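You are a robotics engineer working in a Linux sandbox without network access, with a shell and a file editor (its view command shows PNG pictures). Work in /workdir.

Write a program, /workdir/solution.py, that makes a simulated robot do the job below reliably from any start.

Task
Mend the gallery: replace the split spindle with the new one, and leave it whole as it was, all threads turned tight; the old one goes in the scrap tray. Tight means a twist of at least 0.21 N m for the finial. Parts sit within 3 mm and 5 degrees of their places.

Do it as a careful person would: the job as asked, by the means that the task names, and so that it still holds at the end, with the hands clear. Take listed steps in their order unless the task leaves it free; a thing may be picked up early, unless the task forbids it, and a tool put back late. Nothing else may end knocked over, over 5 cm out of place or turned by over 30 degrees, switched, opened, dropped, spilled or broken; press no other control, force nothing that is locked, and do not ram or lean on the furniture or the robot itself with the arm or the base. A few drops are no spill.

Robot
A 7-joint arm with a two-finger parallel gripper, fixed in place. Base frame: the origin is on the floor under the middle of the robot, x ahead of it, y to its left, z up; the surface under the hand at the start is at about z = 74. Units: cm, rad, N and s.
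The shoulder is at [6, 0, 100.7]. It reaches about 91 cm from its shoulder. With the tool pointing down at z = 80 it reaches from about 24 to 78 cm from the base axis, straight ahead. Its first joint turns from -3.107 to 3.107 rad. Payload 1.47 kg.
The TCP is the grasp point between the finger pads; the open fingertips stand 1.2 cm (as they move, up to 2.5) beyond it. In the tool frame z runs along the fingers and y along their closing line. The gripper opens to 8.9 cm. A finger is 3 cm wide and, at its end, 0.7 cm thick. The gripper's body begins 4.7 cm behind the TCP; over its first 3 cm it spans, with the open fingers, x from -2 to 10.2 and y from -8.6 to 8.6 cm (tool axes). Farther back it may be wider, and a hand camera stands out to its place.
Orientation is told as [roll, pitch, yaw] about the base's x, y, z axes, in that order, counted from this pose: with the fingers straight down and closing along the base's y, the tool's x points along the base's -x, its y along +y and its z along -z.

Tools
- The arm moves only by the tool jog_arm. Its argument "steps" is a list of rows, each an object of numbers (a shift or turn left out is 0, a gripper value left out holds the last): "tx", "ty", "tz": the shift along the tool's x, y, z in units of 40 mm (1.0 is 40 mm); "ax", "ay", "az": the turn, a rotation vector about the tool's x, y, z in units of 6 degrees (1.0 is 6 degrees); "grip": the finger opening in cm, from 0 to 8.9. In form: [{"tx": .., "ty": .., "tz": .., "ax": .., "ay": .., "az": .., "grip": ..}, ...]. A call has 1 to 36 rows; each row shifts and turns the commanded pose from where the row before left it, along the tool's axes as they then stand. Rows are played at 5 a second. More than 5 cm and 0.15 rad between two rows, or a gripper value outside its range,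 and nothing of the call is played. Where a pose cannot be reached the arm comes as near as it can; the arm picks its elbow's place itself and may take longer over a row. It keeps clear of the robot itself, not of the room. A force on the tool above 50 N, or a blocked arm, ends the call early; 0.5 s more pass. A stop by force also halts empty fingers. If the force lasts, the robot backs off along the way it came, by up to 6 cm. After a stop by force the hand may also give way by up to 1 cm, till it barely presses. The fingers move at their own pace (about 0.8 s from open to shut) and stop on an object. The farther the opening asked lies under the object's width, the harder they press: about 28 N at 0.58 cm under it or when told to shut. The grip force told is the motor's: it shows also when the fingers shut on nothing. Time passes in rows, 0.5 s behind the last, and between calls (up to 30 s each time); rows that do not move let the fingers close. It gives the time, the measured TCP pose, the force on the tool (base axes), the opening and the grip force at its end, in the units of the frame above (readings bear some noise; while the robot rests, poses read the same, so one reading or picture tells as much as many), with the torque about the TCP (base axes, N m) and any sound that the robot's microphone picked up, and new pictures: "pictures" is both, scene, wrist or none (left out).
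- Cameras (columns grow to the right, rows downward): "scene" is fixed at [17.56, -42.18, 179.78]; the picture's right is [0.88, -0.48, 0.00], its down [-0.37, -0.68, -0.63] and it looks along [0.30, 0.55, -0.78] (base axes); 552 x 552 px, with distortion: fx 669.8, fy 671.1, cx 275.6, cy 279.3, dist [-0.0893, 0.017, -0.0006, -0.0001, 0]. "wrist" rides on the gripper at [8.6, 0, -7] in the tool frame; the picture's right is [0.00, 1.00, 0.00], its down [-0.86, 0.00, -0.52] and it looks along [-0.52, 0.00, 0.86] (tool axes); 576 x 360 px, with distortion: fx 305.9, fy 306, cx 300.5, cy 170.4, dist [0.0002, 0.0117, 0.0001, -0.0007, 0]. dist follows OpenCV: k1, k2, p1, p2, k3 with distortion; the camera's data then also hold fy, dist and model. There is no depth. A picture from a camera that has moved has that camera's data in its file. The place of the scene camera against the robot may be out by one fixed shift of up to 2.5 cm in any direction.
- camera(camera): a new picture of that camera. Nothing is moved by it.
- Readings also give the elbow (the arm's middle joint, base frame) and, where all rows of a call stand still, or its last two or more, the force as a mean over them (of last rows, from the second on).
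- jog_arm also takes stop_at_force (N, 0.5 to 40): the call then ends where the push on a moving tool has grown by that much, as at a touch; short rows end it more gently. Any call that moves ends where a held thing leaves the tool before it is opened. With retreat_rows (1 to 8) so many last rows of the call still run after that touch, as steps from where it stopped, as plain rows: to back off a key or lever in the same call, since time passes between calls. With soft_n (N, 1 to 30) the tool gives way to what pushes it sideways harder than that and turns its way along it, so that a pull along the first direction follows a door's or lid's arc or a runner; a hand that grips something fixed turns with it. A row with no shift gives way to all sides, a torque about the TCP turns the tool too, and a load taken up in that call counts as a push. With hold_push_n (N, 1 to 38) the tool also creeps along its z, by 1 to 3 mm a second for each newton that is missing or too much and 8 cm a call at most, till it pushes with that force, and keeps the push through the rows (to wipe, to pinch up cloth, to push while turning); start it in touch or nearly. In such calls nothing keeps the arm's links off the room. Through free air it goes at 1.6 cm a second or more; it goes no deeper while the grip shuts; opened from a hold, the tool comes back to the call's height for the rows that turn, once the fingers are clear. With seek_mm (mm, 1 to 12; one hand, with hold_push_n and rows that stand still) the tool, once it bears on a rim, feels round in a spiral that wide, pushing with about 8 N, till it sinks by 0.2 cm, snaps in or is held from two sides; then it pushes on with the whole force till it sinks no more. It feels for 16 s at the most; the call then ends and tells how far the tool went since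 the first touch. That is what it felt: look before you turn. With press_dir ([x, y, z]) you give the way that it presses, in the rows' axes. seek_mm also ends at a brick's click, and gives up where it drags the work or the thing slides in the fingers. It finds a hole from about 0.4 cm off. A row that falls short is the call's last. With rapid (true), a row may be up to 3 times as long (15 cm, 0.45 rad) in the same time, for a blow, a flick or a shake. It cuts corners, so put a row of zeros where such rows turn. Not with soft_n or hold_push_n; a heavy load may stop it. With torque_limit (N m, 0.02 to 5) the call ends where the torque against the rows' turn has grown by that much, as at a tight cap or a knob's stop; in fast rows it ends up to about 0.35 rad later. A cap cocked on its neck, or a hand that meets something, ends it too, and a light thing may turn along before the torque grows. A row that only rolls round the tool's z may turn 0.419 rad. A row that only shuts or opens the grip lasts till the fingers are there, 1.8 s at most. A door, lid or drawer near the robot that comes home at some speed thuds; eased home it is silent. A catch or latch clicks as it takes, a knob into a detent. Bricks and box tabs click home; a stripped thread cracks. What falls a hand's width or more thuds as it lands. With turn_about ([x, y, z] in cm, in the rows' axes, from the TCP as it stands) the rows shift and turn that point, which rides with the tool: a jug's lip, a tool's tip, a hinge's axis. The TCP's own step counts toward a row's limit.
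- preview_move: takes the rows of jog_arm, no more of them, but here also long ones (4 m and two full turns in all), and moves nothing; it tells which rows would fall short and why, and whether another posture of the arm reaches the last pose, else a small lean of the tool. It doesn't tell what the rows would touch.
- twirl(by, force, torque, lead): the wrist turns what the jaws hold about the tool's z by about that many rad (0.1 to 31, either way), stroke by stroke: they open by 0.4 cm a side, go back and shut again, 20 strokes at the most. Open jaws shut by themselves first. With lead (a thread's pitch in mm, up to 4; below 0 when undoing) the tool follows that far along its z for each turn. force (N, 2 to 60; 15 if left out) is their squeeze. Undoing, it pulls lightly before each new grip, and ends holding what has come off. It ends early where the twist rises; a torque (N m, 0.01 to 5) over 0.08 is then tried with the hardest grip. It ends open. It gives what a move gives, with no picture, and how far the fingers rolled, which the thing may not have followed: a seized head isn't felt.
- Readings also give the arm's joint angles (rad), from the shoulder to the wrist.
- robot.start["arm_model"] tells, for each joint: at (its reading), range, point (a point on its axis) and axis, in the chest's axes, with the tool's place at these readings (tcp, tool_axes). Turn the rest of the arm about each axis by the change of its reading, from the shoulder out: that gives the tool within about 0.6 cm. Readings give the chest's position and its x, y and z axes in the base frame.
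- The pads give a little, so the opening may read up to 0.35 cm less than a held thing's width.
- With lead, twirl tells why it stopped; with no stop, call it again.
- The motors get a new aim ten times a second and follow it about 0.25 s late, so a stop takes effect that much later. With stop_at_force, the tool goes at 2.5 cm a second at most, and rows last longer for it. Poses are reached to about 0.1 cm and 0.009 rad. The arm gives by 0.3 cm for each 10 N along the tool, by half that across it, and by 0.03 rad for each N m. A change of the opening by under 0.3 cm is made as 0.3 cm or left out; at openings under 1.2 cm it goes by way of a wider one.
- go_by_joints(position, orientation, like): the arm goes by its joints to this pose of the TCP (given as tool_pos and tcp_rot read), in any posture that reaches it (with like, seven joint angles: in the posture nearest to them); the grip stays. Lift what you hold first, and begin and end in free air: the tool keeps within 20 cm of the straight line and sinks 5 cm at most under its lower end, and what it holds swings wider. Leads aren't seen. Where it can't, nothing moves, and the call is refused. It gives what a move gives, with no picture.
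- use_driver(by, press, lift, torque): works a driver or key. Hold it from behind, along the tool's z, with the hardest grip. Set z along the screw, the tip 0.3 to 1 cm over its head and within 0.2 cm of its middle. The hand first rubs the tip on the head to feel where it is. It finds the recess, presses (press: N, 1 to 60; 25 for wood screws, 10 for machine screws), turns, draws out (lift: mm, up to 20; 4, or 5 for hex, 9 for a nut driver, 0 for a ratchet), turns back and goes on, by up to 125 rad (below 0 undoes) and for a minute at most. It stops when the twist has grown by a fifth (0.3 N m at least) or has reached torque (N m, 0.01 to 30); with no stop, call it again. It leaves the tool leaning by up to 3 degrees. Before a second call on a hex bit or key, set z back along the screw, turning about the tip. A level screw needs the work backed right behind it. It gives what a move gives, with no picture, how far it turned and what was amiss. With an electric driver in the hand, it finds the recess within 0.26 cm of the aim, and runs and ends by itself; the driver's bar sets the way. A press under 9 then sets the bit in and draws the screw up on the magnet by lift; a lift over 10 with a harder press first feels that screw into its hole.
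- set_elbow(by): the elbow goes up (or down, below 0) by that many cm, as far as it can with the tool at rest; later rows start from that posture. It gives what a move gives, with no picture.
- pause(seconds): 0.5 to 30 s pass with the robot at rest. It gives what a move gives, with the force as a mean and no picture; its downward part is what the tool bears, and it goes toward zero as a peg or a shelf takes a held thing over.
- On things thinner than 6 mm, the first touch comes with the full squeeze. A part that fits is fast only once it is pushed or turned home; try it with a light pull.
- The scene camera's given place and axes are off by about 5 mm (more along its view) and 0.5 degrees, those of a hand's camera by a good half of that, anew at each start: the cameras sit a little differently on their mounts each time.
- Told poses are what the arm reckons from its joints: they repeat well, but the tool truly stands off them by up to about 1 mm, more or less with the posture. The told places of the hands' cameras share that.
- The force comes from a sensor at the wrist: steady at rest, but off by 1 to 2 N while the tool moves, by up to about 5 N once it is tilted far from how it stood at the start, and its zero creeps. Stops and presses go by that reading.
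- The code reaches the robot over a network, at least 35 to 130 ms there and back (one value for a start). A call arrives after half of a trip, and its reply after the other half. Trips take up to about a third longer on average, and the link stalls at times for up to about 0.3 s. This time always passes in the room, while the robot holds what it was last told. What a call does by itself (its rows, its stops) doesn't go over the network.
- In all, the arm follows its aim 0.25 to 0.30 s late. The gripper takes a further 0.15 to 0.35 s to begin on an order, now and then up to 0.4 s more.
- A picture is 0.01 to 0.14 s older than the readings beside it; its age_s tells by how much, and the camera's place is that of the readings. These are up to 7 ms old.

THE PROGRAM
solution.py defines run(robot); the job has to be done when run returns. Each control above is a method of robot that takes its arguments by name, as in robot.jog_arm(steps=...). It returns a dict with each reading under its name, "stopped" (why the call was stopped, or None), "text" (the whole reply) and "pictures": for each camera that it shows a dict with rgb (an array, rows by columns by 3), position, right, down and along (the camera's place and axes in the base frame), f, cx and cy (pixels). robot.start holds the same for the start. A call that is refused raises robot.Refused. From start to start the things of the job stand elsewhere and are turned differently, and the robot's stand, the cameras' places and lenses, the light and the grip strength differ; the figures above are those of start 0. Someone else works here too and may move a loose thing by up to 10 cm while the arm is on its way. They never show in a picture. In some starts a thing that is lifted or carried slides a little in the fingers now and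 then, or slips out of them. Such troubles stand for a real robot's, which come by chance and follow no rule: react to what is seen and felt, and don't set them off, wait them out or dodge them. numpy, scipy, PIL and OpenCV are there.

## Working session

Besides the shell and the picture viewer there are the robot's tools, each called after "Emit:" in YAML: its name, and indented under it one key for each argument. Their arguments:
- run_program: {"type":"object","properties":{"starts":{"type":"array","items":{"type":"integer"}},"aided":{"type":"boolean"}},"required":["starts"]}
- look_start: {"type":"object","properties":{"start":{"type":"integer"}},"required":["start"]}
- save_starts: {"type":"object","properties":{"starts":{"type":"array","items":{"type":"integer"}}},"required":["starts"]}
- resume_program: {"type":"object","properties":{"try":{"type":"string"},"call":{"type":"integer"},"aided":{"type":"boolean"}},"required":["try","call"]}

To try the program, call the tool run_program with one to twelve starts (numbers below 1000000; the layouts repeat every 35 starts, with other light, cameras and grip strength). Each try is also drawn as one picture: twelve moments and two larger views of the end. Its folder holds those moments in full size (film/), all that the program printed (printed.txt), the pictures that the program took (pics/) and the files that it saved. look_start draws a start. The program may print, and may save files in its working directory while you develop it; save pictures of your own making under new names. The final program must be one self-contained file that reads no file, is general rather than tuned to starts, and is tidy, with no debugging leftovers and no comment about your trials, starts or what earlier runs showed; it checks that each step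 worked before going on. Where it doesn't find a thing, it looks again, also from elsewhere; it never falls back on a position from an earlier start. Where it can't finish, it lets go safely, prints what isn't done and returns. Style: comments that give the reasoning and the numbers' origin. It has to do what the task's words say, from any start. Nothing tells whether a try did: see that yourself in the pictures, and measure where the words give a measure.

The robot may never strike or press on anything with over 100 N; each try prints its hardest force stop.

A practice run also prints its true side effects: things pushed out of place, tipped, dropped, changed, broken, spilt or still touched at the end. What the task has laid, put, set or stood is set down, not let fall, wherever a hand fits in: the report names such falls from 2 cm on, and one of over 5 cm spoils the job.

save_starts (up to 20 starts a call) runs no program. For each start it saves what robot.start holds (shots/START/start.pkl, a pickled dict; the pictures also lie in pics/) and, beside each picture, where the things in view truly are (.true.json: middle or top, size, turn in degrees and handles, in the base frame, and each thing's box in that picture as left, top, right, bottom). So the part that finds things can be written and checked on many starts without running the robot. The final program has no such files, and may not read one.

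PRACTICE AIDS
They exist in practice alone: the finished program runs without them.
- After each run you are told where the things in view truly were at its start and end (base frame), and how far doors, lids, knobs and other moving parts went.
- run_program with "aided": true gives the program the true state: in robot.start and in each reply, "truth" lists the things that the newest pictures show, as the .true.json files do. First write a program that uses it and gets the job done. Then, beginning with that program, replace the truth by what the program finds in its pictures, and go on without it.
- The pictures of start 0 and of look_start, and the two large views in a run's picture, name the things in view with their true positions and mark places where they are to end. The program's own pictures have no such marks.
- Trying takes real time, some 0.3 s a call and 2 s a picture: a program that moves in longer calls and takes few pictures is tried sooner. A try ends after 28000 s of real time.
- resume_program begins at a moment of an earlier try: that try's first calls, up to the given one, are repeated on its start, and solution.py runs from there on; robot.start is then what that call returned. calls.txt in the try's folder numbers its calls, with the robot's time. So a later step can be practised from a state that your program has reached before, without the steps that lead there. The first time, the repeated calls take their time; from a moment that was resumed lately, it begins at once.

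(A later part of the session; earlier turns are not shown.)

```bash
cd /workdir/dev; cat src/a_geom.py src/b_vision.py
```

```text
"""Mend the gallery: swap its split spindle for the new one and put it together again.

Two finials screw on studs and hold down a capping and a top rail; the rail holds five spindles in
the base. So the order is: finials off, capping off, rail off, old spindle into the tray, new one in,
and back again. Things are found by fitting their outlines to the wrist camera's pictures, every loose
thing is looked at again just before it is taken, and each step is checked by touch and by sight.

Units are cm, rad, N and N m. Heights within a thing count from its foot.
"""
import contextlib
import functools
import itertools

import cv2
import numpy as np
from scipy.spatial.transform import Rotation

UP = np.array([0.0, 0.0, 1.0])
rad = np.radians


class Stuck(Exception):
    """The job cannot go on."""


class Mishap(Exception):
    """A step went wrong in a way that looking again and trying again can mend."""


# ---------------------------------------------------------------- geometry

class Pose:
    """A place p and axes R; pose @ x carries another pose, or points, out of this frame."""

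    def __init__(self, p=(0, 0, 0), R=np.eye(3)):
        self.p, self.R = np.array(p, float), R

    def __matmul__(self, other):
        if isinstance(other, Pose):
            return Pose(self @ other.p, self.R @ other.R)
        return np.asarray(other, float) @ self.R.T + self.p

    def __add__(self, shift):
        return Pose(self.p + shift, self.R)

    def inv(self):
        return Pose(-self.R.T @ self.p, self.R.T)

    @property
    def yaw(self):
        return bearing(self.R[:, 0])


def turn(vector):
    return Rotation.from_rotvec(vector).as_matrix()


def turn_of(R):
    return Rotation.from_matrix(R).as_rotvec()


def heading(angle):
    return np.array([np.cos(angle), np.sin(angle), 0.0])


def bearing(vector):
    return np.arctan2(vector[1], vector[0])


def wrap(angle):
    return (angle + np.pi) % (2 * np.pi) - np.pi


def distance(a, b):
    return np.linalg.norm(np.subtract(a, b))


def box(length, width, low, high, x=0.0, y=0.0):
    """A box as convex pieces. Long ones are cut up, since an end may lie behind the camera."""
    cuts = np.linspace(x - length / 2, x + length / 2, 2 + int(length // 12))
    return [np.array(list(itertools.product(ends, (y - width / 2, y + width / 2), (low, high))))
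            for ends in zip(cuts, cuts[1:])]


def turned(*rings, x=0.0):
    """One convex piece of lathe work, from its (height, radius) rings."""
    angles = np.linspace(0, 2 * np.pi, 24, endpoint=False)
    return [np.array([(x + r * np.cos(a), r * np.sin(a), z) for z, r in rings for a in angles])]


# ---------------------------------------------------------------- the parts
# Sizes were measured in the wrist camera's pictures. The gallery's frame lies on the table under
# its middle, with x along it and y pointing away from the robot.

STUD_X, STUD_TOP = 15.0, 11.0
SOCKET_XS = (-10.0, -5.0, 0.0, 5.0, 10.0)
SPINDLE_SEAT, BASE_TOP, RAIL_SEAT, CAPPING_SEAT, FINIAL_SEAT = 0.6, 2.2, 7.4, 8.6, 9.8
SPARE_SEAT = 0.8                 # of the new spindle in its block
PLANK = 1.2                      # thickness of rail and capping
BALL, FINIAL_WIDTH = 2.5, 2.73   # height and width of the finial's widest part
COLLAR = 6.7                     # height of the spindle's upper collar, where it is gripped
PITCH, THREAD_TURNS = 0.1, 6.0   # M6; turns from the thread's start to the seat

BASE = box(35.6, 7.2, 0, BASE_TOP) + [
    piece for side in (-1, 1) for piece in
    box(4.6, 4.4, 0, 3.1, side * 18.25)                        # clamp
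    + box(2.4, 2.4, BASE_TOP, RAIL_SEAT, side * STUD_X)        # post
    + turned((RAIL_SEAT, 0.3), (STUD_TOP, 0.3), x=side * STUD_X)]
RAIL = box(33.6, 3.0, 0, PLANK)
CAPPING = box(34.8, 4.0, 0, PLANK)
FINIAL = (turned((0, 1.18), (0.35, 1.18), (0.75, 0.85)) + turned((0.75, 0.85), (1.05, 0.85))
          + turned((1.05, 0.85), (1.3, 1.3), (2.0, 1.41), (2.5, 1.41), (3.1, 1.25), (3.6, 0.85), (3.95, 0.1)))
SPINDLE = (turned((0, 0.3), (0.15, 0.4), (1.6, 0.4)) + turned((1.6, 0.78), (2.3, 0.78))
           + turned((2.3, 0.6), (3.1, 0.82), (3.5, 0.88), (4.1, 0.82), (5.6, 0.55))
           + turned((5.6, 0.62), (6.1, 0.78), (6.8, 0.78)) + turned((6.8, 0.42), (7.3, 0.42), (7.8, 0.22)))
BLOCK = box(6.0, 6.0, 0, 2.4)
TRAY_FLOOR = 0.4
TRAY = box(10.6, 14.6, 0, TRAY_FLOOR) + [
    piece for side in (-1, 1) for piece in
    box(0.3, 14.2, 0, 3.5, x=side * 5.3) + box(10.2, 0.3, 0, 3.5, y=side * 7.3)]

# Colours, as bounds (least red, least blue, most blue) on log(R/G) and log(B/G) less the table's
# own values, which takes out the light and the camera's cast. Measured: dark wood (0.57, -0.07),
# oak (0.48, -0.25), tray (0.41, -0.88), the weathered spindle (0.25, 0.15).
WOOD = (0.32, -0.55, 0.15)
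DARK_WOOD = (0.42, -0.16, 0.12)
YELLOW = (0.25, -9.0, -0.5)
GREY = (0.15, 0.04, 0.35)


class Thing:
    """A rigid part: its shape and colour, the ways it can rest, and where it was last seen."""

    def __init__(self, name, pieces, colour=WOOD, width=None, rests=()):
        self.name, self.pieces, self.colour, self.width, self.rests = name, pieces, colour, width, rests
        self.pose = None
        self.holder = None   # the loose thing that it stands in

    @property
    def middle(self):
        corners = np.vstack(self.pieces)
        return (corners.min(0) + corners.max(0)) / 2

    @property
    def upright(self):
        return self.pose.R[2, 2] > np.cos(rad(20))


class Rest:
    """A way to rest on the table: a patch (length, width, height) of the thing's colour as seen from
    above, the thing's pose under that patch's middle, and the turn after which it looks the same."""

    def __init__(self, patch, period, pose=Pose()):
        self.patch, self.period, self.pose = patch, period, pose


def lying(length, width, foot_radius, slope):
    """The rest of a turned part on its side, its axis rising by slope from the foot."""
    pose = Pose((-length / 2, 0, foot_radius), turn([0, np.pi / 2 - slope, 0]))
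    return Rest((length, width, foot_radius), 2 * np.pi, pose)


# ---------------------------------------------------------------- sight

class View:
    """One picture, undistorted and sorted by colour. mount is the camera's shift and turn against
    its told pose; the wrist camera's views share one, which the gallery's fit fills in."""

    def __init__(self, picture, mount):
        self.K = np.array([[picture["f"], 0, picture["cx"]],
                           [0, picture.get("fy", picture["f"]), picture["cy"]], [0, 0, 1.0]])
        rgb = cv2.undistort(np.asarray(picture["rgb"], np.float32), self.K,
                            np.array(picture.get("dist", [0] * 5), float))
        axes = np.column_stack([picture["right"], picture["down"], picture["along"]])
        self.told, self.mount = Pose(picture["position"], turn(turn_of(axes))), mount
        logs = np.log(cv2.GaussianBlur(rgb, (0, 0), 0.8) + 4)
        red, blue, light = logs[..., 0] - logs[..., 1], logs[..., 2] - logs[..., 1], logs[..., 1]
        green = (red < -0.08) & (blue < -0.03) & (light > 3.6)
        table = [np.median(x[green]) for x in (red, blue, light)] if green.any() else (-0.2, -0.23, 4.7)
        self.red, self.blue, self.light = red - table[0], blue - table[1], light - table[2]
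        self.table = (self.red < 0.12) & (abs(self.blue) < 0.2) & (self.light > -1.4)
        # Zero on the table, lit or shaded, and linear in the pixels: its slope marks an edge fairly.
        self.excess = rgb[..., 0] - np.exp(table[0]) * rgb[..., 1]

    @property
    def camera(self):
        return self.told @ Pose(self.mount[:3], turn(self.mount[3:]))

    def project(self, points):
        """Pixels of points in the base frame, and the points in the camera's frame."""
        seen = self.camera.inv() @ points
        return (seen @ self.K.T)[..., :2] / np.maximum(seen[..., 2:], 1e-3), seen

    def mask(self, colour):
        # The fingers are as grey as the split spindle, but much darker.
        floor = -0.9 if colour == GREY else -9
        return (self.red > colour[0]) & (self.blue > colour[1]) & (self.blue < colour[2]) & (self.light > floor)

    def at(self, image, points):
        """The image's values where these points (rows by columns by 3) show; 0 outside it."""
        return sample(image, self.project(points)[0])

    def hulls(self, pieces, pose):
        """For each piece in front of the camera, its outline's corners: points, pixels and depths."""
        for piece in pieces:
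            points = pose @ piece
            pixels, seen = self.project(points)
            if seen[:, 2].min() > 1:
                corners = cv2.convexHull(pixels.astype(np.float32), returnPoints=False)[:, 0]
                yield points[corners], pixels[corners], seen[corners, 2]

    def cover(self, things, grow=0):
        """The pixels that these things fill."""
        image = np.zeros(self.red.shape, np.uint8)
        for thing in things:
            for _, pixels, _ in self.hulls(thing.pieces, thing.pose):
                fill(image, pixels)
        return cv2.dilate(image, np.ones((2 * grow + 1,) * 2, np.uint8)) > 0

    def outline(self, pieces, pose):
        """Points every 3 pixels along a shape's outline, with their outward directions in the picture."""
        image = np.zeros(self.red.shape, np.uint8)
        found, normals = [np.zeros((0, 3))], [np.zeros((0, 2))]
        for points, pixels, depth in self.hulls(pieces, pose):
            fill(image, pixels)
            sides = np.roll(pixels, -1, 0) - pixels
            lengths = np.linalg.norm(sides, axis=1) + 1e-9
            run = np.r_[0, np.cumsum(lengths)]
            stations = np.arange(1.5, run[-1], 3.0)
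            a = np.searchsorted(run, stations) - 1
            b = (a + 1) % len(points)
            share = (stations - run[a]) / lengths[a]
            share = share / depth[b] / ((1 - share) / depth[a] + share / depth[b])   # undo the perspective
            found.append(points[a] + share[:, None] * (points[b] - points[a]))
            normals.append(sides[a, ::-1] * [1, -1] / lengths[a, None])
        points, normals = np.vstack(found), np.vstack(normals)
        pixels = self.project(points)[0]
        keep = np.all((pixels > 8) & (pixels < np.array(image.shape[::-1]) - 9), axis=1)
        points, normals, pixels = points[keep], normals[keep], pixels[keep]
        keep = across(image, pixels, normals, [1.8, 3.5]).max(1) < 0.3   # not inside another piece
        return points[keep], normals[keep]

    def edges(self, pixels, normals, reach, colour):
        """How far out along each normal the colour gives way to the table, and whether it does."""
        steps = np.arange(-reach - 3, reach + 3.1, 0.5)
        inside, outside, excess = (across(image, pixels, normals, steps)
                                   for image in (self.mask(colour), self.table, self.excess))
        middles = steps[6:-6]
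        strength = np.maximum(excess[:, 4:-8] - excess[:, 8:-4], 0) * np.exp(-0.5 * (middles / reach) ** 2)
        strength *= (inside[:, 1:-11] > 0.5) & (outside[:, 11:-1] > 0.5)
        best = strength.argmax(1)
        window = np.take_along_axis(excess, best[:, None] + np.arange(1, 12), 1)
        slope = np.maximum(window[:, :-2] - window[:, 2:], 0) ** 2 + 1e-9
        return middles[best] + slope @ np.arange(-2, 2.1, 0.5) / slope.sum(1), strength.max(1) > 0

    def agreement(self, pieces, pose, colour, others=()):
        """The share of a shape's outline that the picture bears out, among the part that it can
        judge; None where that is too little, as when the shape is hidden or out of view."""
        points, normals = self.outline(pieces, pose)
        pixels = self.project(points)[0]
        offset, found = self.edges(pixels, normals, 4, colour)
        good = found & (abs(offset) < 2)   # a side in deep shade can pass for table
        empty = across(self.table, pixels, normals, [-3])[:, 0] > 0.5
        spilt = across(self.mask(colour) & ~self.cover(others, 3), pixels, normals, [3])[:, 0] > 0.5
        judged = good | empty | spilt | found
        return good.sum() / judged.sum() if judged.sum() > max(12, 0.3 * len(points)) else None


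def fill(image, corners):
    cv2.fillConvexPoly(image, np.round(corners * 8).astype(np.int32), 1, shift=3)


def sample(image, pixels):
    if not pixels.size:
        return np.zeros(pixels.shape[:2])
    pixels = np.clip(pixels, -9, 9999).astype(np.float32)
    return cv2.remap(image.astype(np.float32), pixels[..., 0], pixels[..., 1], cv2.INTER_LINEAR)


def across(image, pixels, normals, steps):
    return sample(image, pixels[:, None] + normals[:, None] * np.array(steps, float)[:, None])


# Freedoms of a fit: rows of (shift, turn) in the base frame, each as long as it is likely to be off.
ON_TABLE = np.diag([1, 1, 0, 0, 0, 0.2])[[0, 1, 5]]
ANY_HEIGHT = np.diag([1, 1, 1, 0, 0, 0.2])[[0, 1, 2, 5]]
MOUNT_DOUBT = np.array([0.3] * 3 + [rad(0.3)] * 3)   # as the robot's description gives it


def fit(sights, pose, freedoms, colour, reach=0.8, calibrate=False):
    """Move a pose till the outline lies on the edges in all (view, pieces) pairs: Gauss-Newton with
    a search band that narrows from reach (cm). With calibrate, the views' mount is fitted too."""
    mount = sights[0][0].mount
    n = len(freedoms)
    gone = np.zeros(n)
    for band in reach * np.array([1, 1, 0.6, 0.4, 0.2, 0, 0]):
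        # An edge point counts as good to 2 pixels only, as its neighbours err along with it.
        lhs, rhs = 4 * np.eye(n + 6), -4 * np.r_[gone, mount / MOUNT_DOUBT * calibrate]
        for view, pieces in sights:
            points, normals = view.outline(pieces, pose)
            if not len(points):
                continue
            pixels, seen = view.project(points)
            width = int(np.clip(band * view.K[0, 0] / np.median(seen[:, 2]), 3, 30))
            offset, found = view.edges(pixels, normals, width, colour)
            pull = np.column_stack([normals * np.diag(view.K)[:2],
                                    -np.sum(normals * (pixels - view.K[:2, 2]), 1)]) / seen[:, 2:]
            outer = pull @ view.camera.R.T
            slopes = np.hstack([np.hstack([outer, np.cross(points - pose.p, outer)]) @ freedoms.T,
                                -np.hstack([pull, np.cross(seen, pull)]) * MOUNT_DOUBT * calibrate])
            weight = found / (1 + (4 * offset / width) ** 2)
            lhs += slopes.T @ (slopes * weight[:, None])
            rhs += slopes.T @ (offset * weight)
        step = np.linalg.solve(lhs, rhs)
        gone += step[:n]
        twist = step[:n] @ freedoms
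        pose = Pose(pose.p + twist[:3], turn(twist[3:]) @ pose.R)
        mount += step[n:] * MOUNT_DOUBT
    return pose


def likely_places(view, colour, rest, centre, radius, others=(), count=3):
    """The poses within radius of centre (on the table) where the picture best shows the rest's patch
    in this colour with bare table round it, as (score, pose); 2 is a perfect score."""
    length, width, height = rest.patch
    cell = 0.5 if length > 5 and width > 2.5 else 0.25
    line = np.arange(-radius, radius, cell)
    grid = np.dstack([*np.meshgrid(line, line), np.full((len(line),) * 2, height)]) + centre
    image = view.at((view.mask(colour).astype(float) - view.table) * ~view.cover(others, 2), grid)
    half = int((np.hypot(length, width) / 2 + 2) / cell)
    x, y = np.mgrid[-half:half + 1, -half:half + 1][::-1] * cell
    yaws = np.arange(0, rest.period, min(1.2 / length, 0.2))
    scores = []
    for yaw in yaws:
        out = np.maximum(abs(x * np.cos(yaw) + y * np.sin(yaw)) - length / 2,
                         abs(y * np.cos(yaw) - x * np.sin(yaw)) - width / 2)
        patch, ring = out < 0, (out > 0.5) & (out < 1.7)
        scores.append(cv2.filter2D(image, -1, patch / patch.sum() - ring / ring.sum(),
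                                   borderType=cv2.BORDER_CONSTANT))
    best, which = np.max(scores, 0), np.argmax(scores, 0)
    places = []
    for _ in range(count):
        cell_at = np.unravel_index(best.argmax(), best.shape)
        if best[cell_at] < 0.6:
            break
        flips = (0, np.pi) if rest.period > np.pi else (0,)   # a patch does not tell head from foot
        places += [(best[cell_at], Pose(grid[cell_at] - height * UP, turn(UP * (yaws[which[cell_at]] + flip)))
                    @ rest.pose) for flip in flips]
        best[np.linalg.norm(grid - grid[cell_at], axis=2) < max(width, length / 2)] = 0
    return places
```

```bash
cd /workdir/dev; cat src/c_arm.py src/d_bench.py
```

```text
# ---------------------------------------------------------------- the arm
# The fingers always close along a level line, so a pose of the hand is a place, an azimuth (where
# its camera side faces) and a lean (of the fingers from straight down toward that azimuth).

FINGERS_DOWN = np.diag([-1.0, 1.0, -1.0])   # the tool's axes at roll = pitch = yaw = 0
CAMERA, CAMERA_ALONG = np.array([8.6, 0, -7.0]), np.array([-0.52, 0, 0.854])   # in the tool's frame
LOOK_DOWN = rad(31)   # the lean at which the camera looks straight down
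OPEN = 8.9
TIPS = 2.45           # how far the tips of nearly shut fingers stand beyond the TCP


def hand_axes(azimuth, lean):
    z = heading(azimuth) * np.sin(lean) - UP * np.cos(lean)
    x = heading(azimuth) * np.cos(lean) + UP * np.sin(lean)
    return np.column_stack([x, np.cross(z, x), z])


def hand_at(point, azimuth, lean=0.0, beyond=0.0):
    """The pose that has this point so far beyond the TCP."""
    R = hand_axes(azimuth, lean)
    return Pose(point - beyond * R[:, 2], R)


def hand_angles(pose):
    return bearing(pose.R[:, 1]) + np.pi / 2, np.arctan2(pose.R[2, 0], -pose.R[2, 2])


@functools.lru_cache
def hand_points(gap):
    """Points that fill the hand with its fingers this far open, in the tool's frame."""
    half = gap / 2
    blocks = [((-2.6, 2.6), (-half - 4.2, half + 4.2), (-7.7, -4.7)),   # body and finger links
              ((-3.8, 3.8), (-3.8, 3.8), (-16, -7.7)),                  # wrist
              ((-6.3, -3.8), (-3, 3), (-13.5, -8)),                     # box at its back
              ((3, 11), (-2.5, 2.5), (-10.5, -6.3))]                    # camera
    for thick, span in ((0.8, (0.3, TIPS)), (1.3, (-2, 0.3)), (2.2, (-4.7, -2.8))):   # fingers, from the tip
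        blocks += [((-1.5, 1.5), (side * half, side * (half + thick)), span) for side in (-1, 1)]
    return np.array([point for block in blocks for point in itertools.product(
        *[np.linspace(a, b, 2 + int(abs(b - a) / 1.5)) for a, b in block])])


class Arm:
    """Moves the hand. Rows count from the pose last commanded, so that pose is kept in aim."""

    LEAST_STRETCH, MOST_STRETCH = 20.0, 63.6   # shoulder to wrist; the links give 64.9 at most

    def __init__(self, robot):
        self.robot, self.reading = robot, robot.start
        self.shoulder = np.add(robot.start["chest position"],
                               np.array(robot.start["arm_model"]["point"][1]) @ robot.start["chest axes"])
        self.aim = self.pose
        self.opening = self.gap

    @property
    def pose(self):
        return Pose(self.reading["tool_pos"],
                    Rotation.from_euler("xyz", self.reading["tcp_rot"]).as_matrix() @ FINGERS_DOWN)

    @property
    def gap(self):
        return self.reading["finger_gap"]

    @property
    def wound_up(self):
        """Near a stretched-out shoulder or wrist the arm may turn joint 3 or 5 half round. It stays
        that way, and then the joints beside them run out of range."""
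        return np.abs(self.reading["joint angles"])[[2, 4]].max() > 1.6

    def outward(self, point):
        return bearing(point - self.shoulder)

    def twist(self, pose):
        """How far the last joint stands from its middle; it ends at 3.05 rad either way."""
        return wrap(hand_angles(pose)[0] - self.outward(pose.p))

    def stretch(self, pose):
        # By the arm's model the wrist lies 24.67 behind the TCP and 7.6 off the tool's axis.
        back = pose.p - 24.67 * pose.R[:, 2] - self.shoulder
        along = back @ pose.R[:, 2]
        return np.hypot(along, distance(back, along * pose.R[:, 2]) - 7.6)

    def reaches(self, pose):
        most_twist = 2.62 if abs(hand_angles(pose)[1]) < rad(8) else 1.9
        return self.LEAST_STRETCH < self.stretch(pose) <= self.MOST_STRETCH and abs(self.twist(pose)) < most_twist

    def drawn_in(self, pose):
        """The pose, brought as far toward the shoulder as the arm's length asks."""
        for _ in range(60):
            if self.stretch(pose) <= self.MOST_STRETCH:
                break
            pose = pose + -0.3 * heading(self.outward(pose.p))
        return pose

    def line(self, start, end, step):
        """Poses along a straight line, turning the way that keeps the last joint off its ends."""
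        (azimuth, lean), end_lean = hand_angles(start), hand_angles(end)[1]
        swing = self.twist(end) - self.twist(start) + wrap(self.outward(end.p) - self.outward(start.p))
        count = max(1, distance(start.p, end.p) / step, np.hypot(swing, end_lean - lean) / 0.13)
        return [hand_at(start.p + s * (end.p - start.p), azimuth + s * swing, lean + s * (end_lean - lean))
                for s in np.linspace(0, 1, int(np.ceil(count)) + 1)[1:]]

    def follow(self, poses, grip=None, **options):
        """Play one row for each pose; False if the call was stopped on the way."""
        for first in range(0, len(poses), 36):
            rows, path = [], [self.aim]
            for pose in poses[first:first + 36]:
                # The robot rounds each row; rounding it here lets the next row make up for that.
                change = path[-1].inv() @ pose
                shift, spin = np.round(change.p, 2), np.round(turn_of(change.R), 4)
                rows.append(dict(zip(("tx", "ty", "tz", "ax", "ay", "az"),
                                     np.r_[shift / 4, spin / rad(6)].tolist())))
                path.append(path[-1] @ Pose(shift, turn(spin)))
            if grip is not None:
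                rows[0]["grip"] = self.opening = float(grip)
            self.reading = self.robot.jog_arm(steps=rows, pictures="none", **options)
            self.aim = path[-1]
            if self.reading["stopped"]:
                self.aim = self.nearest(path)
                return False
            if self.miss(self.aim) > 1.0:   # a row fell short
                self.aim = self.pose
                return False
        return True

    def miss(self, pose):
        """How far the hand is from this pose, a turn counting as at a lever of 15 cm."""
        off = self.pose.inv() @ pose
        return np.linalg.norm(off.p) + 15 * np.linalg.norm(turn_of(off.R))

    def nearest(self, path):
        """After a stop the command lies on the path, as far along it as the hand got."""
        k = int(np.argmin([self.miss(pose) for pose in path]))
        close = path[max(k - 1, 0):k + 2]
        return min((a @ Pose(s * (a.inv() @ b).p, turn(s * turn_of(a.R.T @ b.R)))
                    for a, b in zip(close, close[1:]) for s in np.linspace(0, 1, 41)), key=self.miss)

    def move(self, goal, step=3.0, **options):
        return self.follow(self.line(self.aim, goal, step), **options)

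    def grip(self, opening):
        self.follow([self.aim], grip=opening)

    def rest(self):
        """Stand still for a moment; gives the mean force and moment."""
        self.follow([self.aim] * 3)
        return np.array(self.reading["ft_force"]), np.array(self.reading["moment"])

    def settle(self, goal):
        """In free air, go to the goal and take out what the hand stands off it (up to 0.1 cm)."""
        self.move(goal)
        for _ in range(2):
            self.rest()
            if self.miss(goal) < 0.07:
                break
            self.aim = self.pose
            self.follow([goal])

    def seek(self):
        """Press down and feel round till the held thing sinks onto a pin."""
        self.reading = self.robot.jog_arm(steps=[{}, {}], hold_push_n=5, seek_mm=5,
                                          press_dir=(-UP @ self.aim.R).tolist(), pictures="none")
        self.aim = self.pose

    def unwind(self):
        """Turn the hand on the spot to face outward, elbow up and the last joint in its middle."""
        pose = self.drawn_in(hand_at(self.pose.p, self.outward(self.pose.p)))
        try:
            self.reading = self.robot.go_by_joints(
                position=pose.p.tolist(),
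                orientation=Rotation.from_matrix(pose.R @ FINGERS_DOWN).as_euler("xyz").tolist(),
                like=[float(self.outward(pose.p)), 0.3, 0, 1.6, 0, 1.2, 0])
            self.aim = pose
        except self.robot.Refused:
            self.aim = self.pose
            self.move(pose)


# ---------------------------------------------------------------- what stands on the table

class Bench:
    """The things of the job, and maps (1 cm cells, in the gallery's frame) of bare table and of the
    instruction card that stands behind the gallery."""

    HALF = 65

    def __init__(self):
        self.base = Thing("base", BASE)
        self.spindles = [Thing("spindle", SPINDLE) for _ in SOCKET_XS]
        self.rail = Thing("top rail", RAIL, WOOD, 3.0, [Rest((33.6, 3.0, PLANK), np.pi)])
        self.capping = Thing("capping", CAPPING, WOOD, 4.0, [Rest((34.8, 4.0, PLANK), np.pi)])
        self.finials = [Thing("finial", FINIAL, WOOD, FINIAL_WIDTH,
                              [Rest((2.5, 2.5, 2.0), 0.1), lying(3.9, 2.5, 1.2, rad(2))]) for _ in range(2)]
        self.spare = Thing("new spindle", SPINDLE, WOOD, 1.6, [lying(7.8, 1.4, 0.9, 0)])
        self.block = Thing("spindle block", BLOCK, WOOD, rests=[Rest((6.0, 6.0, 2.4), np.pi / 2)])
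        self.tray = Thing("scrap tray", TRAY, YELLOW, rests=[Rest((11.0, 15.0, 3.0), np.pi)])
        self.things = [self.base, *self.spindles, self.rail, self.capping, *self.finials,
                       self.spare, self.block, self.tray]
        self.seats = {thing: Pose(place) for thing, place in [
            (self.base, (0, 0, 0)), (self.rail, (0, 0, RAIL_SEAT)), (self.capping, (0, 0, CAPPING_SEAT)),
            *zip(self.finials, [(STUD_X, 0, FINIAL_SEAT), (-STUD_X, 0, FINIAL_SEAT)]),
            *zip(self.spindles, [(x, 0, SPINDLE_SEAT) for x in SOCKET_XS])]}
        self.fitted = set(self.seats)   # the things that sit in their seats
        self.planks = (self.rail, self.capping)
        self.spare.holder = self.block
        self.split = None
        self.gallery = None
        line = np.arange(-self.HALF, self.HALF + 1.0)
        self.cells = np.dstack([*np.meshgrid(line, line), np.zeros((len(line),) * 2)])
        self.bare = np.zeros(self.cells.shape[:2], bool)
        self.white = self.bare.copy()
        self.to_card = np.full(self.bare.shape, 99.0)

    def known(self, *but):
        return [thing for thing in self.things if thing.pose is not None and thing not in but]

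    def seat(self, thing):
        return self.gallery @ self.seats[thing]

    def assembly(self):
        """The gallery's pieces as it now stands, in its own frame."""
        return [self.seats[thing] @ piece for thing in self.things if thing in self.fitted for piece in thing.pieces]

    def set_gallery(self, pose):
        self.gallery = pose
        for thing in self.fitted:
            thing.pose = self.seat(thing)

    def on_table(self, point):
        return np.r_[point[:2], self.gallery.p[2]]

    def free(self, thing, pose):
        """Note that a thing is out of its seat or holder, and is to be looked for under this pose."""
        self.fitted.discard(thing)
        thing.holder = None
        thing.pose = Pose(self.on_table(pose @ thing.middle), turn(UP * pose.yaw)) @ thing.rests[0].pose

    def leave(self, thing, pose):
        """Note where a thing has left the fingers. Over its seat or holder it is taken to be in it."""
        if thing in self.seats and distance(pose.p[:2], self.seat(thing).p[:2]) < 1.5:
            self.fitted.add(thing)
            thing.pose = self.seat(thing)
        elif not thing.holder:
            self.free(thing, pose)

    def chart(self, view):
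        """Add what this view shows to the maps."""
        cells = self.gallery @ self.cells
        self.bare |= view.at(view.table, cells) > 0.9
        white = (view.light > 0.25) & (abs(view.red - 0.22) < 0.12) & (abs(view.blue - 0.15) < 0.17)
        self.white |= (view.at(white, cells) > 0.9) & (self.cells[..., 1] > 5)
        card = cv2.morphologyEx((self.white & ~self.bare).astype(np.uint8), cv2.MORPH_OPEN, np.ones((2, 2)))
        card = cv2.morphologyEx(card, cv2.MORPH_CLOSE, np.ones((9, 9)))   # over its drawings
        self.to_card = np.minimum(cv2.distanceTransform(1 - card, cv2.DIST_L2, 5), 99) \
            - cv2.distanceTransform(card, cv2.DIST_L2, 5)

    def shun(self, point):
        """Note that the table is not bare at this point."""
        self.bare &= np.linalg.norm(self.gallery @ self.cells - self.on_table(point), axis=2) > 2

    def room(self, points, *but):
        """The least distance from these points (base frame) to the card and to all things but those named."""
        local = self.gallery.inv() @ points
        # The card is a tent 26.5 high whose face falls back by 0.36 for each cm of height.
        column, row = np.clip(np.round(local[:, :2]).astype(int) + self.HALF, 0, 2 * self.HALF).T
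        least = np.maximum(self.to_card[row, column] + 0.33 * local[:, 2], local[:, 2] - 27).min()
        low = points[local[:, 2] < 18]   # nothing else stands higher than the finials
        for thing in self.known(*but):
            inside = thing.pose.inv() @ low
            for piece in thing.pieces:
                beyond = np.maximum(np.maximum(piece.min(0) - inside, inside - piece.max(0)), 0)
                least = min(least, np.linalg.norm(beyond, axis=1).min(initial=99))
        return least

    def free_places(self, thing, margin, booked=()):
        """Places where the thing can lie along the gallery with this margin (x, y) of bare table round
        it, clear of all other things and of the booked (thing, pose) pairs."""
        taken = (~self.bare).astype(np.uint8)
        for other, pose in [*((other, other.pose) for other in self.known(thing)), *booked]:
            for piece in other.pieces:
                corners = (self.gallery.inv() @ (pose @ piece))[:, :2] + self.HALF
                fill(taken, cv2.convexHull(corners.astype(np.float32))[:, 0])
        half = np.round(np.vstack(thing.pieces).max(0)[:2] + margin).astype(int)
        return self.gallery @ self.cells[cv2.dilate(taken, np.ones(2 * half[::-1] + 1, np.uint8)) == 0]
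```

```bash
cd /workdir/dev; cat src/e_hand.py
```

```text
# ---------------------------------------------------------------- looking, moving and holding

HOVER = 5.5   # over a grasp; the fingertips then clear the tallest part by more than 1 cm


class Worker:
    """The arm at the bench: it finds things, moves clear of them, takes them and sets them down."""

    def __init__(self, robot):
        self.robot, self.arm, self.bench = robot, Arm(robot), Bench()
        self.mount = np.zeros(6)
        self.held = None   # the thing in the fingers
        self.hold = None   # its pose in the tool's frame

    # -- moving

    def room(self, poses, gap, *but):
        """The least distance that the hand and its load keep from other things in these poses."""
        if self.bench.gallery is None:
            return 99
        hand = np.vstack([pose @ hand_points(gap) for pose in poses])
        load = hand[:1]
        if self.held and self.held not in but:
            points = np.vstack([np.linspace(piece, piece[::-1], 7).reshape(-1, 3) if len(piece) == 8
                                else piece[::4] for piece in self.held.pieces])
            load = np.vstack([pose @ self.hold @ points for pose in poses])
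        if min(hand[:, 2].min() - 0.1, load[:, 2].min() + 0.3) < self.bench.gallery.p[2]:
            return -1
        return self.bench.room(np.vstack([hand, load]), self.held, *but)

    def fits(self, poses, gap, *but, margin=0.2):
        return all(map(self.arm.reaches, poses)) and self.room(poses, gap, *but) > margin

    def over(self, pose, height=HOVER):
        return self.arm.drawn_in(pose + height * UP)

    def go(self, goal, gap=None):
        """Go up, across and down to the goal, no higher than it takes to pass everything by 1.5 cm."""
        arm = self.arm
        for again in (False, True):
            if again or arm.wound_up and not self.held:
                self.rise()
                arm.unwind()
            start = arm.aim = arm.aim if arm.miss(arm.aim) < 0.3 else arm.pose
            width = max(arm.gap, gap or 0)
            wanted = min(1.5, self.room([start], width) - 0.1, self.room([goal], width) - 0.1)
            for height in max(start.p[2], goal.p[2]) + np.arange(0, 24, 2.0):
                corners = [start, self.over(start, height - start.p[2]), self.over(goal, height - goal.p[2]), goal]
                path = [arm.drawn_in(pose) for a, b in zip(corners, corners[1:])
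                        if distance(a.p, b.p) + distance(a.R, b.R) > 0.01
                        for pose in arm.line(a, b, 2.5 if self.held else 4.0) + [b]] or [goal]
                if self.room(path, width) >= wanted:
                    break
            arrived = arm.follow(path, grip=gap)
            self.check_grip()
            if arrived:
                return
            if arm.reading["stopped"]:
                arm.move(self.over(arm.aim, 4))
                raise Mishap("the hand met something on its way")
        raise Mishap("the arm could not reach a pose")

    def rise(self):
        """Up to where the hand can swing freely: the card's top is at 100.5, and a swing may dip by 5."""
        self.arm.move(self.over(self.arm.aim, max(0, 108 - self.arm.aim.p[2])))

    def sink(self, goal, force, past=0.5):
        """Go straight down at 1 cm/s till a touch; gives the height over the goal at which it ended."""
        self.arm.move(goal + -past * UP, step=0.2, stop_at_force=force)
        self.check_grip()
        return self.arm.pose.p[2] - goal.p[2]

    def lift(self, height, force=None):
        """Draw the held thing straight up out of its seat. With a force it is a test: where that force
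        does not free the thing, the hand comes back down and the answer is False."""
        start, thing = self.arm.aim, self.held
        for limit in [force] if force else [7, 12]:   # the pads slip from about 14 N on
            free = self.arm.move(start + height * UP, step=0.4, stop_at_force=limit)
            self.check_grip()
            if free:
                self.bench.free(thing, start @ self.hold)
                return True
        self.arm.move(start, step=0.3, stop_at_force=10)
        if force:
            return False
        self.let_go()
        raise Mishap(f"the {thing.name} does not come free")

    # -- looking

    def picture(self):
        self.arm.rest()
        self.check_grip()
        if self.held:
            self.held.pose = self.arm.pose @ self.hold
        view = View(self.robot.camera(camera="wrist")["pictures"]["wrist"], self.mount)
        if self.bench.gallery is not None:
            self.bench.chart(view)
        return view

    def look_at(self, point, span, azimuth=None, lean=LOOK_DOWN):
        """A picture of the point from about that far off, from the nearest pose that the arm can take."""
        azimuth = self.arm.outward(point) if azimuth is None else azimuth
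        changes = itertools.product((0, 0.35, -0.35, 0.7, -0.7, 1.2, -1.2),
                                    (0, 0.15, -0.15, 0.3, -0.3, 0.45, -0.54, 0.6), (1, 1.25, 0.85))
        for swing, tip, scale in sorted(changes, key=lambda c: abs(c[0]) + 1.5 * abs(c[1]) + abs(c[2] - 1)):
            R = hand_axes(azimuth + swing, lean + tip)
            pose = Pose(point - R @ (CAMERA + span * scale * CAMERA_ALONG), R)
            if self.fits([pose], OPEN, margin=2):
                self.go(pose, None if self.held else OPEN)
                break
        return self.picture()

    def spot(self, view, thing, centre=None, radius=22):
        """Look for a loose thing in this view, where it last was or else round centre; True if it is there."""
        bench = self.bench
        riders = [other for other in bench.things if other.holder is thing]
        others = bench.known(thing, *riders)
        centre = bench.on_table(thing.pose.p if centre is None else centre)

        def tried(guess):
            pose = fit([(view, thing.pieces)], guess, ON_TABLE, thing.colour)
            if thing.colour == WOOD and bench.room(pose @ [thing.middle], thing, *riders) <= 0:
                return 0, pose   # it has taken the outline of another wooden part
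            return view.agreement(thing.pieces, pose, thing.colour, others) or 0, pose

        found = [tried(thing.pose)] if thing.pose is not None else []
        if not found or found[0][0] < 0.9:
            patch = DARK_WOOD if thing in (bench.capping, *bench.finials) else thing.colour
            found += [tried(guess) for rest in thing.rests
                      for _, guess in likely_places(view, patch, rest, centre, radius, others)]
        score, pose = max(found, key=lambda pair: pair[0], default=(0, None))
        if score < 0.8:
            return False
        thing.pose = pose
        for rider in riders:
            rider.pose = pose + SPARE_SEAT * UP
        return True

    def look_down_on(self, thing):
        middle = thing.pose @ thing.middle
        if thing not in self.bench.planks:
            return self.look_at(middle, 19 + 0.8 * np.ptp(np.vstack(thing.pieces)[:, 1]))
        broadside = thing.pose.yaw + np.pi / 2   # a plank fits the picture only across it
        if abs(wrap(broadside - self.arm.outward(middle))) > np.pi / 2:
            broadside += np.pi
        return self.look_at(middle, 26, broadside)

    def find(self, thing):
        """Find a loose thing and measure it from close above; failing that, search the whole bench.
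        Gives the last view."""
        gallery, last = self.bench.gallery, thing.pose
        sweep = [gallery @ (x, y, 0) for y in (-12, 6) for x in (0, -26, 26)] \
            + [gallery @ (x, -8, 0) for x in (-45, 48)]
        if last is not None:
            sweep = [None, last.p] + sorted(sweep, key=lambda point: distance(point, last.p))
        for point in sweep:
            if point is None or self.spot(self.look_at(point, 38), thing, point, 40):
                for _ in range(3):
                    before, view = thing.pose.p, self.look_down_on(thing)
                    if not self.spot(view, thing):
                        break
                    if distance(before, thing.pose.p) < 2:
                        return view
                thing.pose = last   # what was seen from afar has not held up
        raise Mishap(f"the {thing.name} is not to be seen on the table")

    def stays(self, thing):
        """Whether a loose thing, seen from right over it, is still where it was found."""
        before = thing.pose
        if not self.spot(self.picture(), thing, radius=12):
            return False
        shift = before.inv() @ thing.pose.p
        if thing in self.bench.planks and abs(shift[0]) < 1.5 and abs(shift[1]) < 0.5:
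            thing.pose = before   # from here its ends hardly show, so the earlier measure is the better
        return distance(before.p, thing.pose.p) < 0.5

    def review(self):
        """Find all loose things anew, since one that has been moved may be in the way."""
        for thing in self.bench.known():
            if thing not in self.bench.fitted and not thing.holder:
                with contextlib.suppress(Mishap):
                    self.find(thing)

    # -- holding

    def take(self, thing, grasps):
        """Grip the thing by the first of grasps() that fits. A loose thing is found first, by its own
        outline or its holder's, and seen again from right over it."""
        arm = self.arm
        mark = None if thing in self.bench.fitted else thing.holder or thing
        for _ in range(4):
            if mark:
                self.find(mark)
            grasp, gap = next(((pose, gap) for gap in thing.width + np.array([1.8, 0.9]) for pose in grasps()
                               if arm.reaches(pose + 2.2 * UP) and self.fits([pose, self.over(pose)], gap, thing)),
                              (None, None))
            if grasp is None:
                raise Mishap(f"the hand cannot get at the {thing.name}")
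            self.go(self.over(grasp), gap)
            before = thing.pose.p
            if not mark or self.stays(mark):
                break
        else:
            raise Mishap(f"the {thing.name} does not stay where it was seen")
        grasp += thing.pose.p - before
        arm.settle(self.over(grasp, 3))
        if not arm.move(grasp, step=0.5, stop_at_force=5) and distance(arm.pose.p, grasp.p) > 0.3:
            arm.move(self.over(grasp))
            raise Mishap(f"the fingers met something over the {thing.name}")
        arm.rest()
        hold = grasp.inv() @ thing.pose + (arm.pose.inv() @ grasp).p * [1, 0, 1]   # the pads centre it along y
        arm.grip(0)
        if abs(arm.gap - thing.width) > 0.35:   # as much as the pads give
            arm.grip(gap)
            arm.move(self.over(grasp))
            if not mark or self.stays(mark):
                self.bench.free(thing, thing.pose)
            raise Mishap(f"the fingers did not close on the {thing.name}")
        self.held, self.hold = thing, hold

    def grasps_lying(self, point, axis, leans):
        """Grasps across a thing that lies on the table, at this point of its axis and with the hand
        leaning in from where the axis points. The pads' lowest corner keeps 0.25 cm off the table."""
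        for lean in rad(leans):
            R, side = hand_axes(bearing(axis) + np.pi * (lean > 0), lean), np.sign(lean)
            inward = np.array([side, 0, -1])
            inward = inward * (point[2] - self.bench.gallery.p[2] - 0.25) / (R @ inward)[2]
            yield Pose(point - R @ ((-1.5 * side, 0, TIPS) + inward), R)

    def check_grip(self):
        """Raise a Mishap if the held thing has left the fingers."""
        thing = self.held
        if thing and self.arm.opening == 0 and self.arm.gap < 0.6 * thing.width:
            self.held = None
            self.bench.leave(thing, self.arm.pose @ self.hold)
            raise Mishap(f"the {thing.name} has slipped out of the fingers")

    def held_lean(self):
        """The lean of the hand at which the held thing is upright."""
        axis = self.hold.R[:, 2]
        return np.arctan2(axis[0], -axis[2])

    def hand_for(self, point, azimuth):
        """The hand's pose that has the held thing upright with its foot at this point."""
        R = hand_axes(azimuth, self.held_lean())
        return Pose(point - R @ self.hold.p, R)

    def hands_to_lay(self, point, azimuths):
        """The hand's poses that lay the held thing on its side at this point, the flattest first."""
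        points = self.hold @ np.vstack(self.held.pieces)
        leans = rad([-36, -14, -5, 5, 30, 38, 46])
        for lean in sorted(leans, key=lambda lean: abs(np.cos(lean - self.held_lean()))):
            for azimuth in azimuths:
                R = hand_axes(azimuth, lean)
                load = points @ R.T
                yield Pose(point - np.r_[(load.min(0) + load.max(0))[:2] / 2, load[:, 2].min()], R)

    def set_down(self, hand):
        """From over this pose, lower the held thing till it bears, and let go."""
        thing = self.held
        force = 5 if thing in self.bench.planks else 2.5   # 2 N on one end levels a plank in the fingers
        if not self.arm.move(hand + 1.5 * UP, step=0.5, stop_at_force=force + 0.5):
            self.check_grip()
            self.arm.move(self.over(hand))
            self.bench.shun(hand @ self.hold @ thing.middle)
            raise Mishap(f"something lies where the {thing.name} was to be put down")
        self.sink(hand, force, past=1.5)
        self.let_go()

    def drag(self, grasps):
        """Draw the held thing along the table till one of these other grasps of it has room, and let go."""
        thing, start = self.held, self.arm.aim
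        shifts = sorted(self.bench.free_places(thing, (1, 1)) - thing.pose.p, key=np.linalg.norm)
        for shift in shifts[:200]:
            if any(self.fits([grasp + shift], thing.width + 1.8, thing, margin=1) for grasp in grasps) \
                    and self.fits(self.arm.line(start, start + shift, 1.5), thing.width):
                self.arm.move(start + shift, step=0.5, stop_at_force=8)
                break
        self.let_go()

    def let_go(self):
        thing, self.held = self.held, None
        self.bench.leave(thing, self.arm.pose @ self.hold)
        self.arm.grip(thing.width + 1.6)
        self.arm.move(self.over(self.arm.aim), step=2.0)
```

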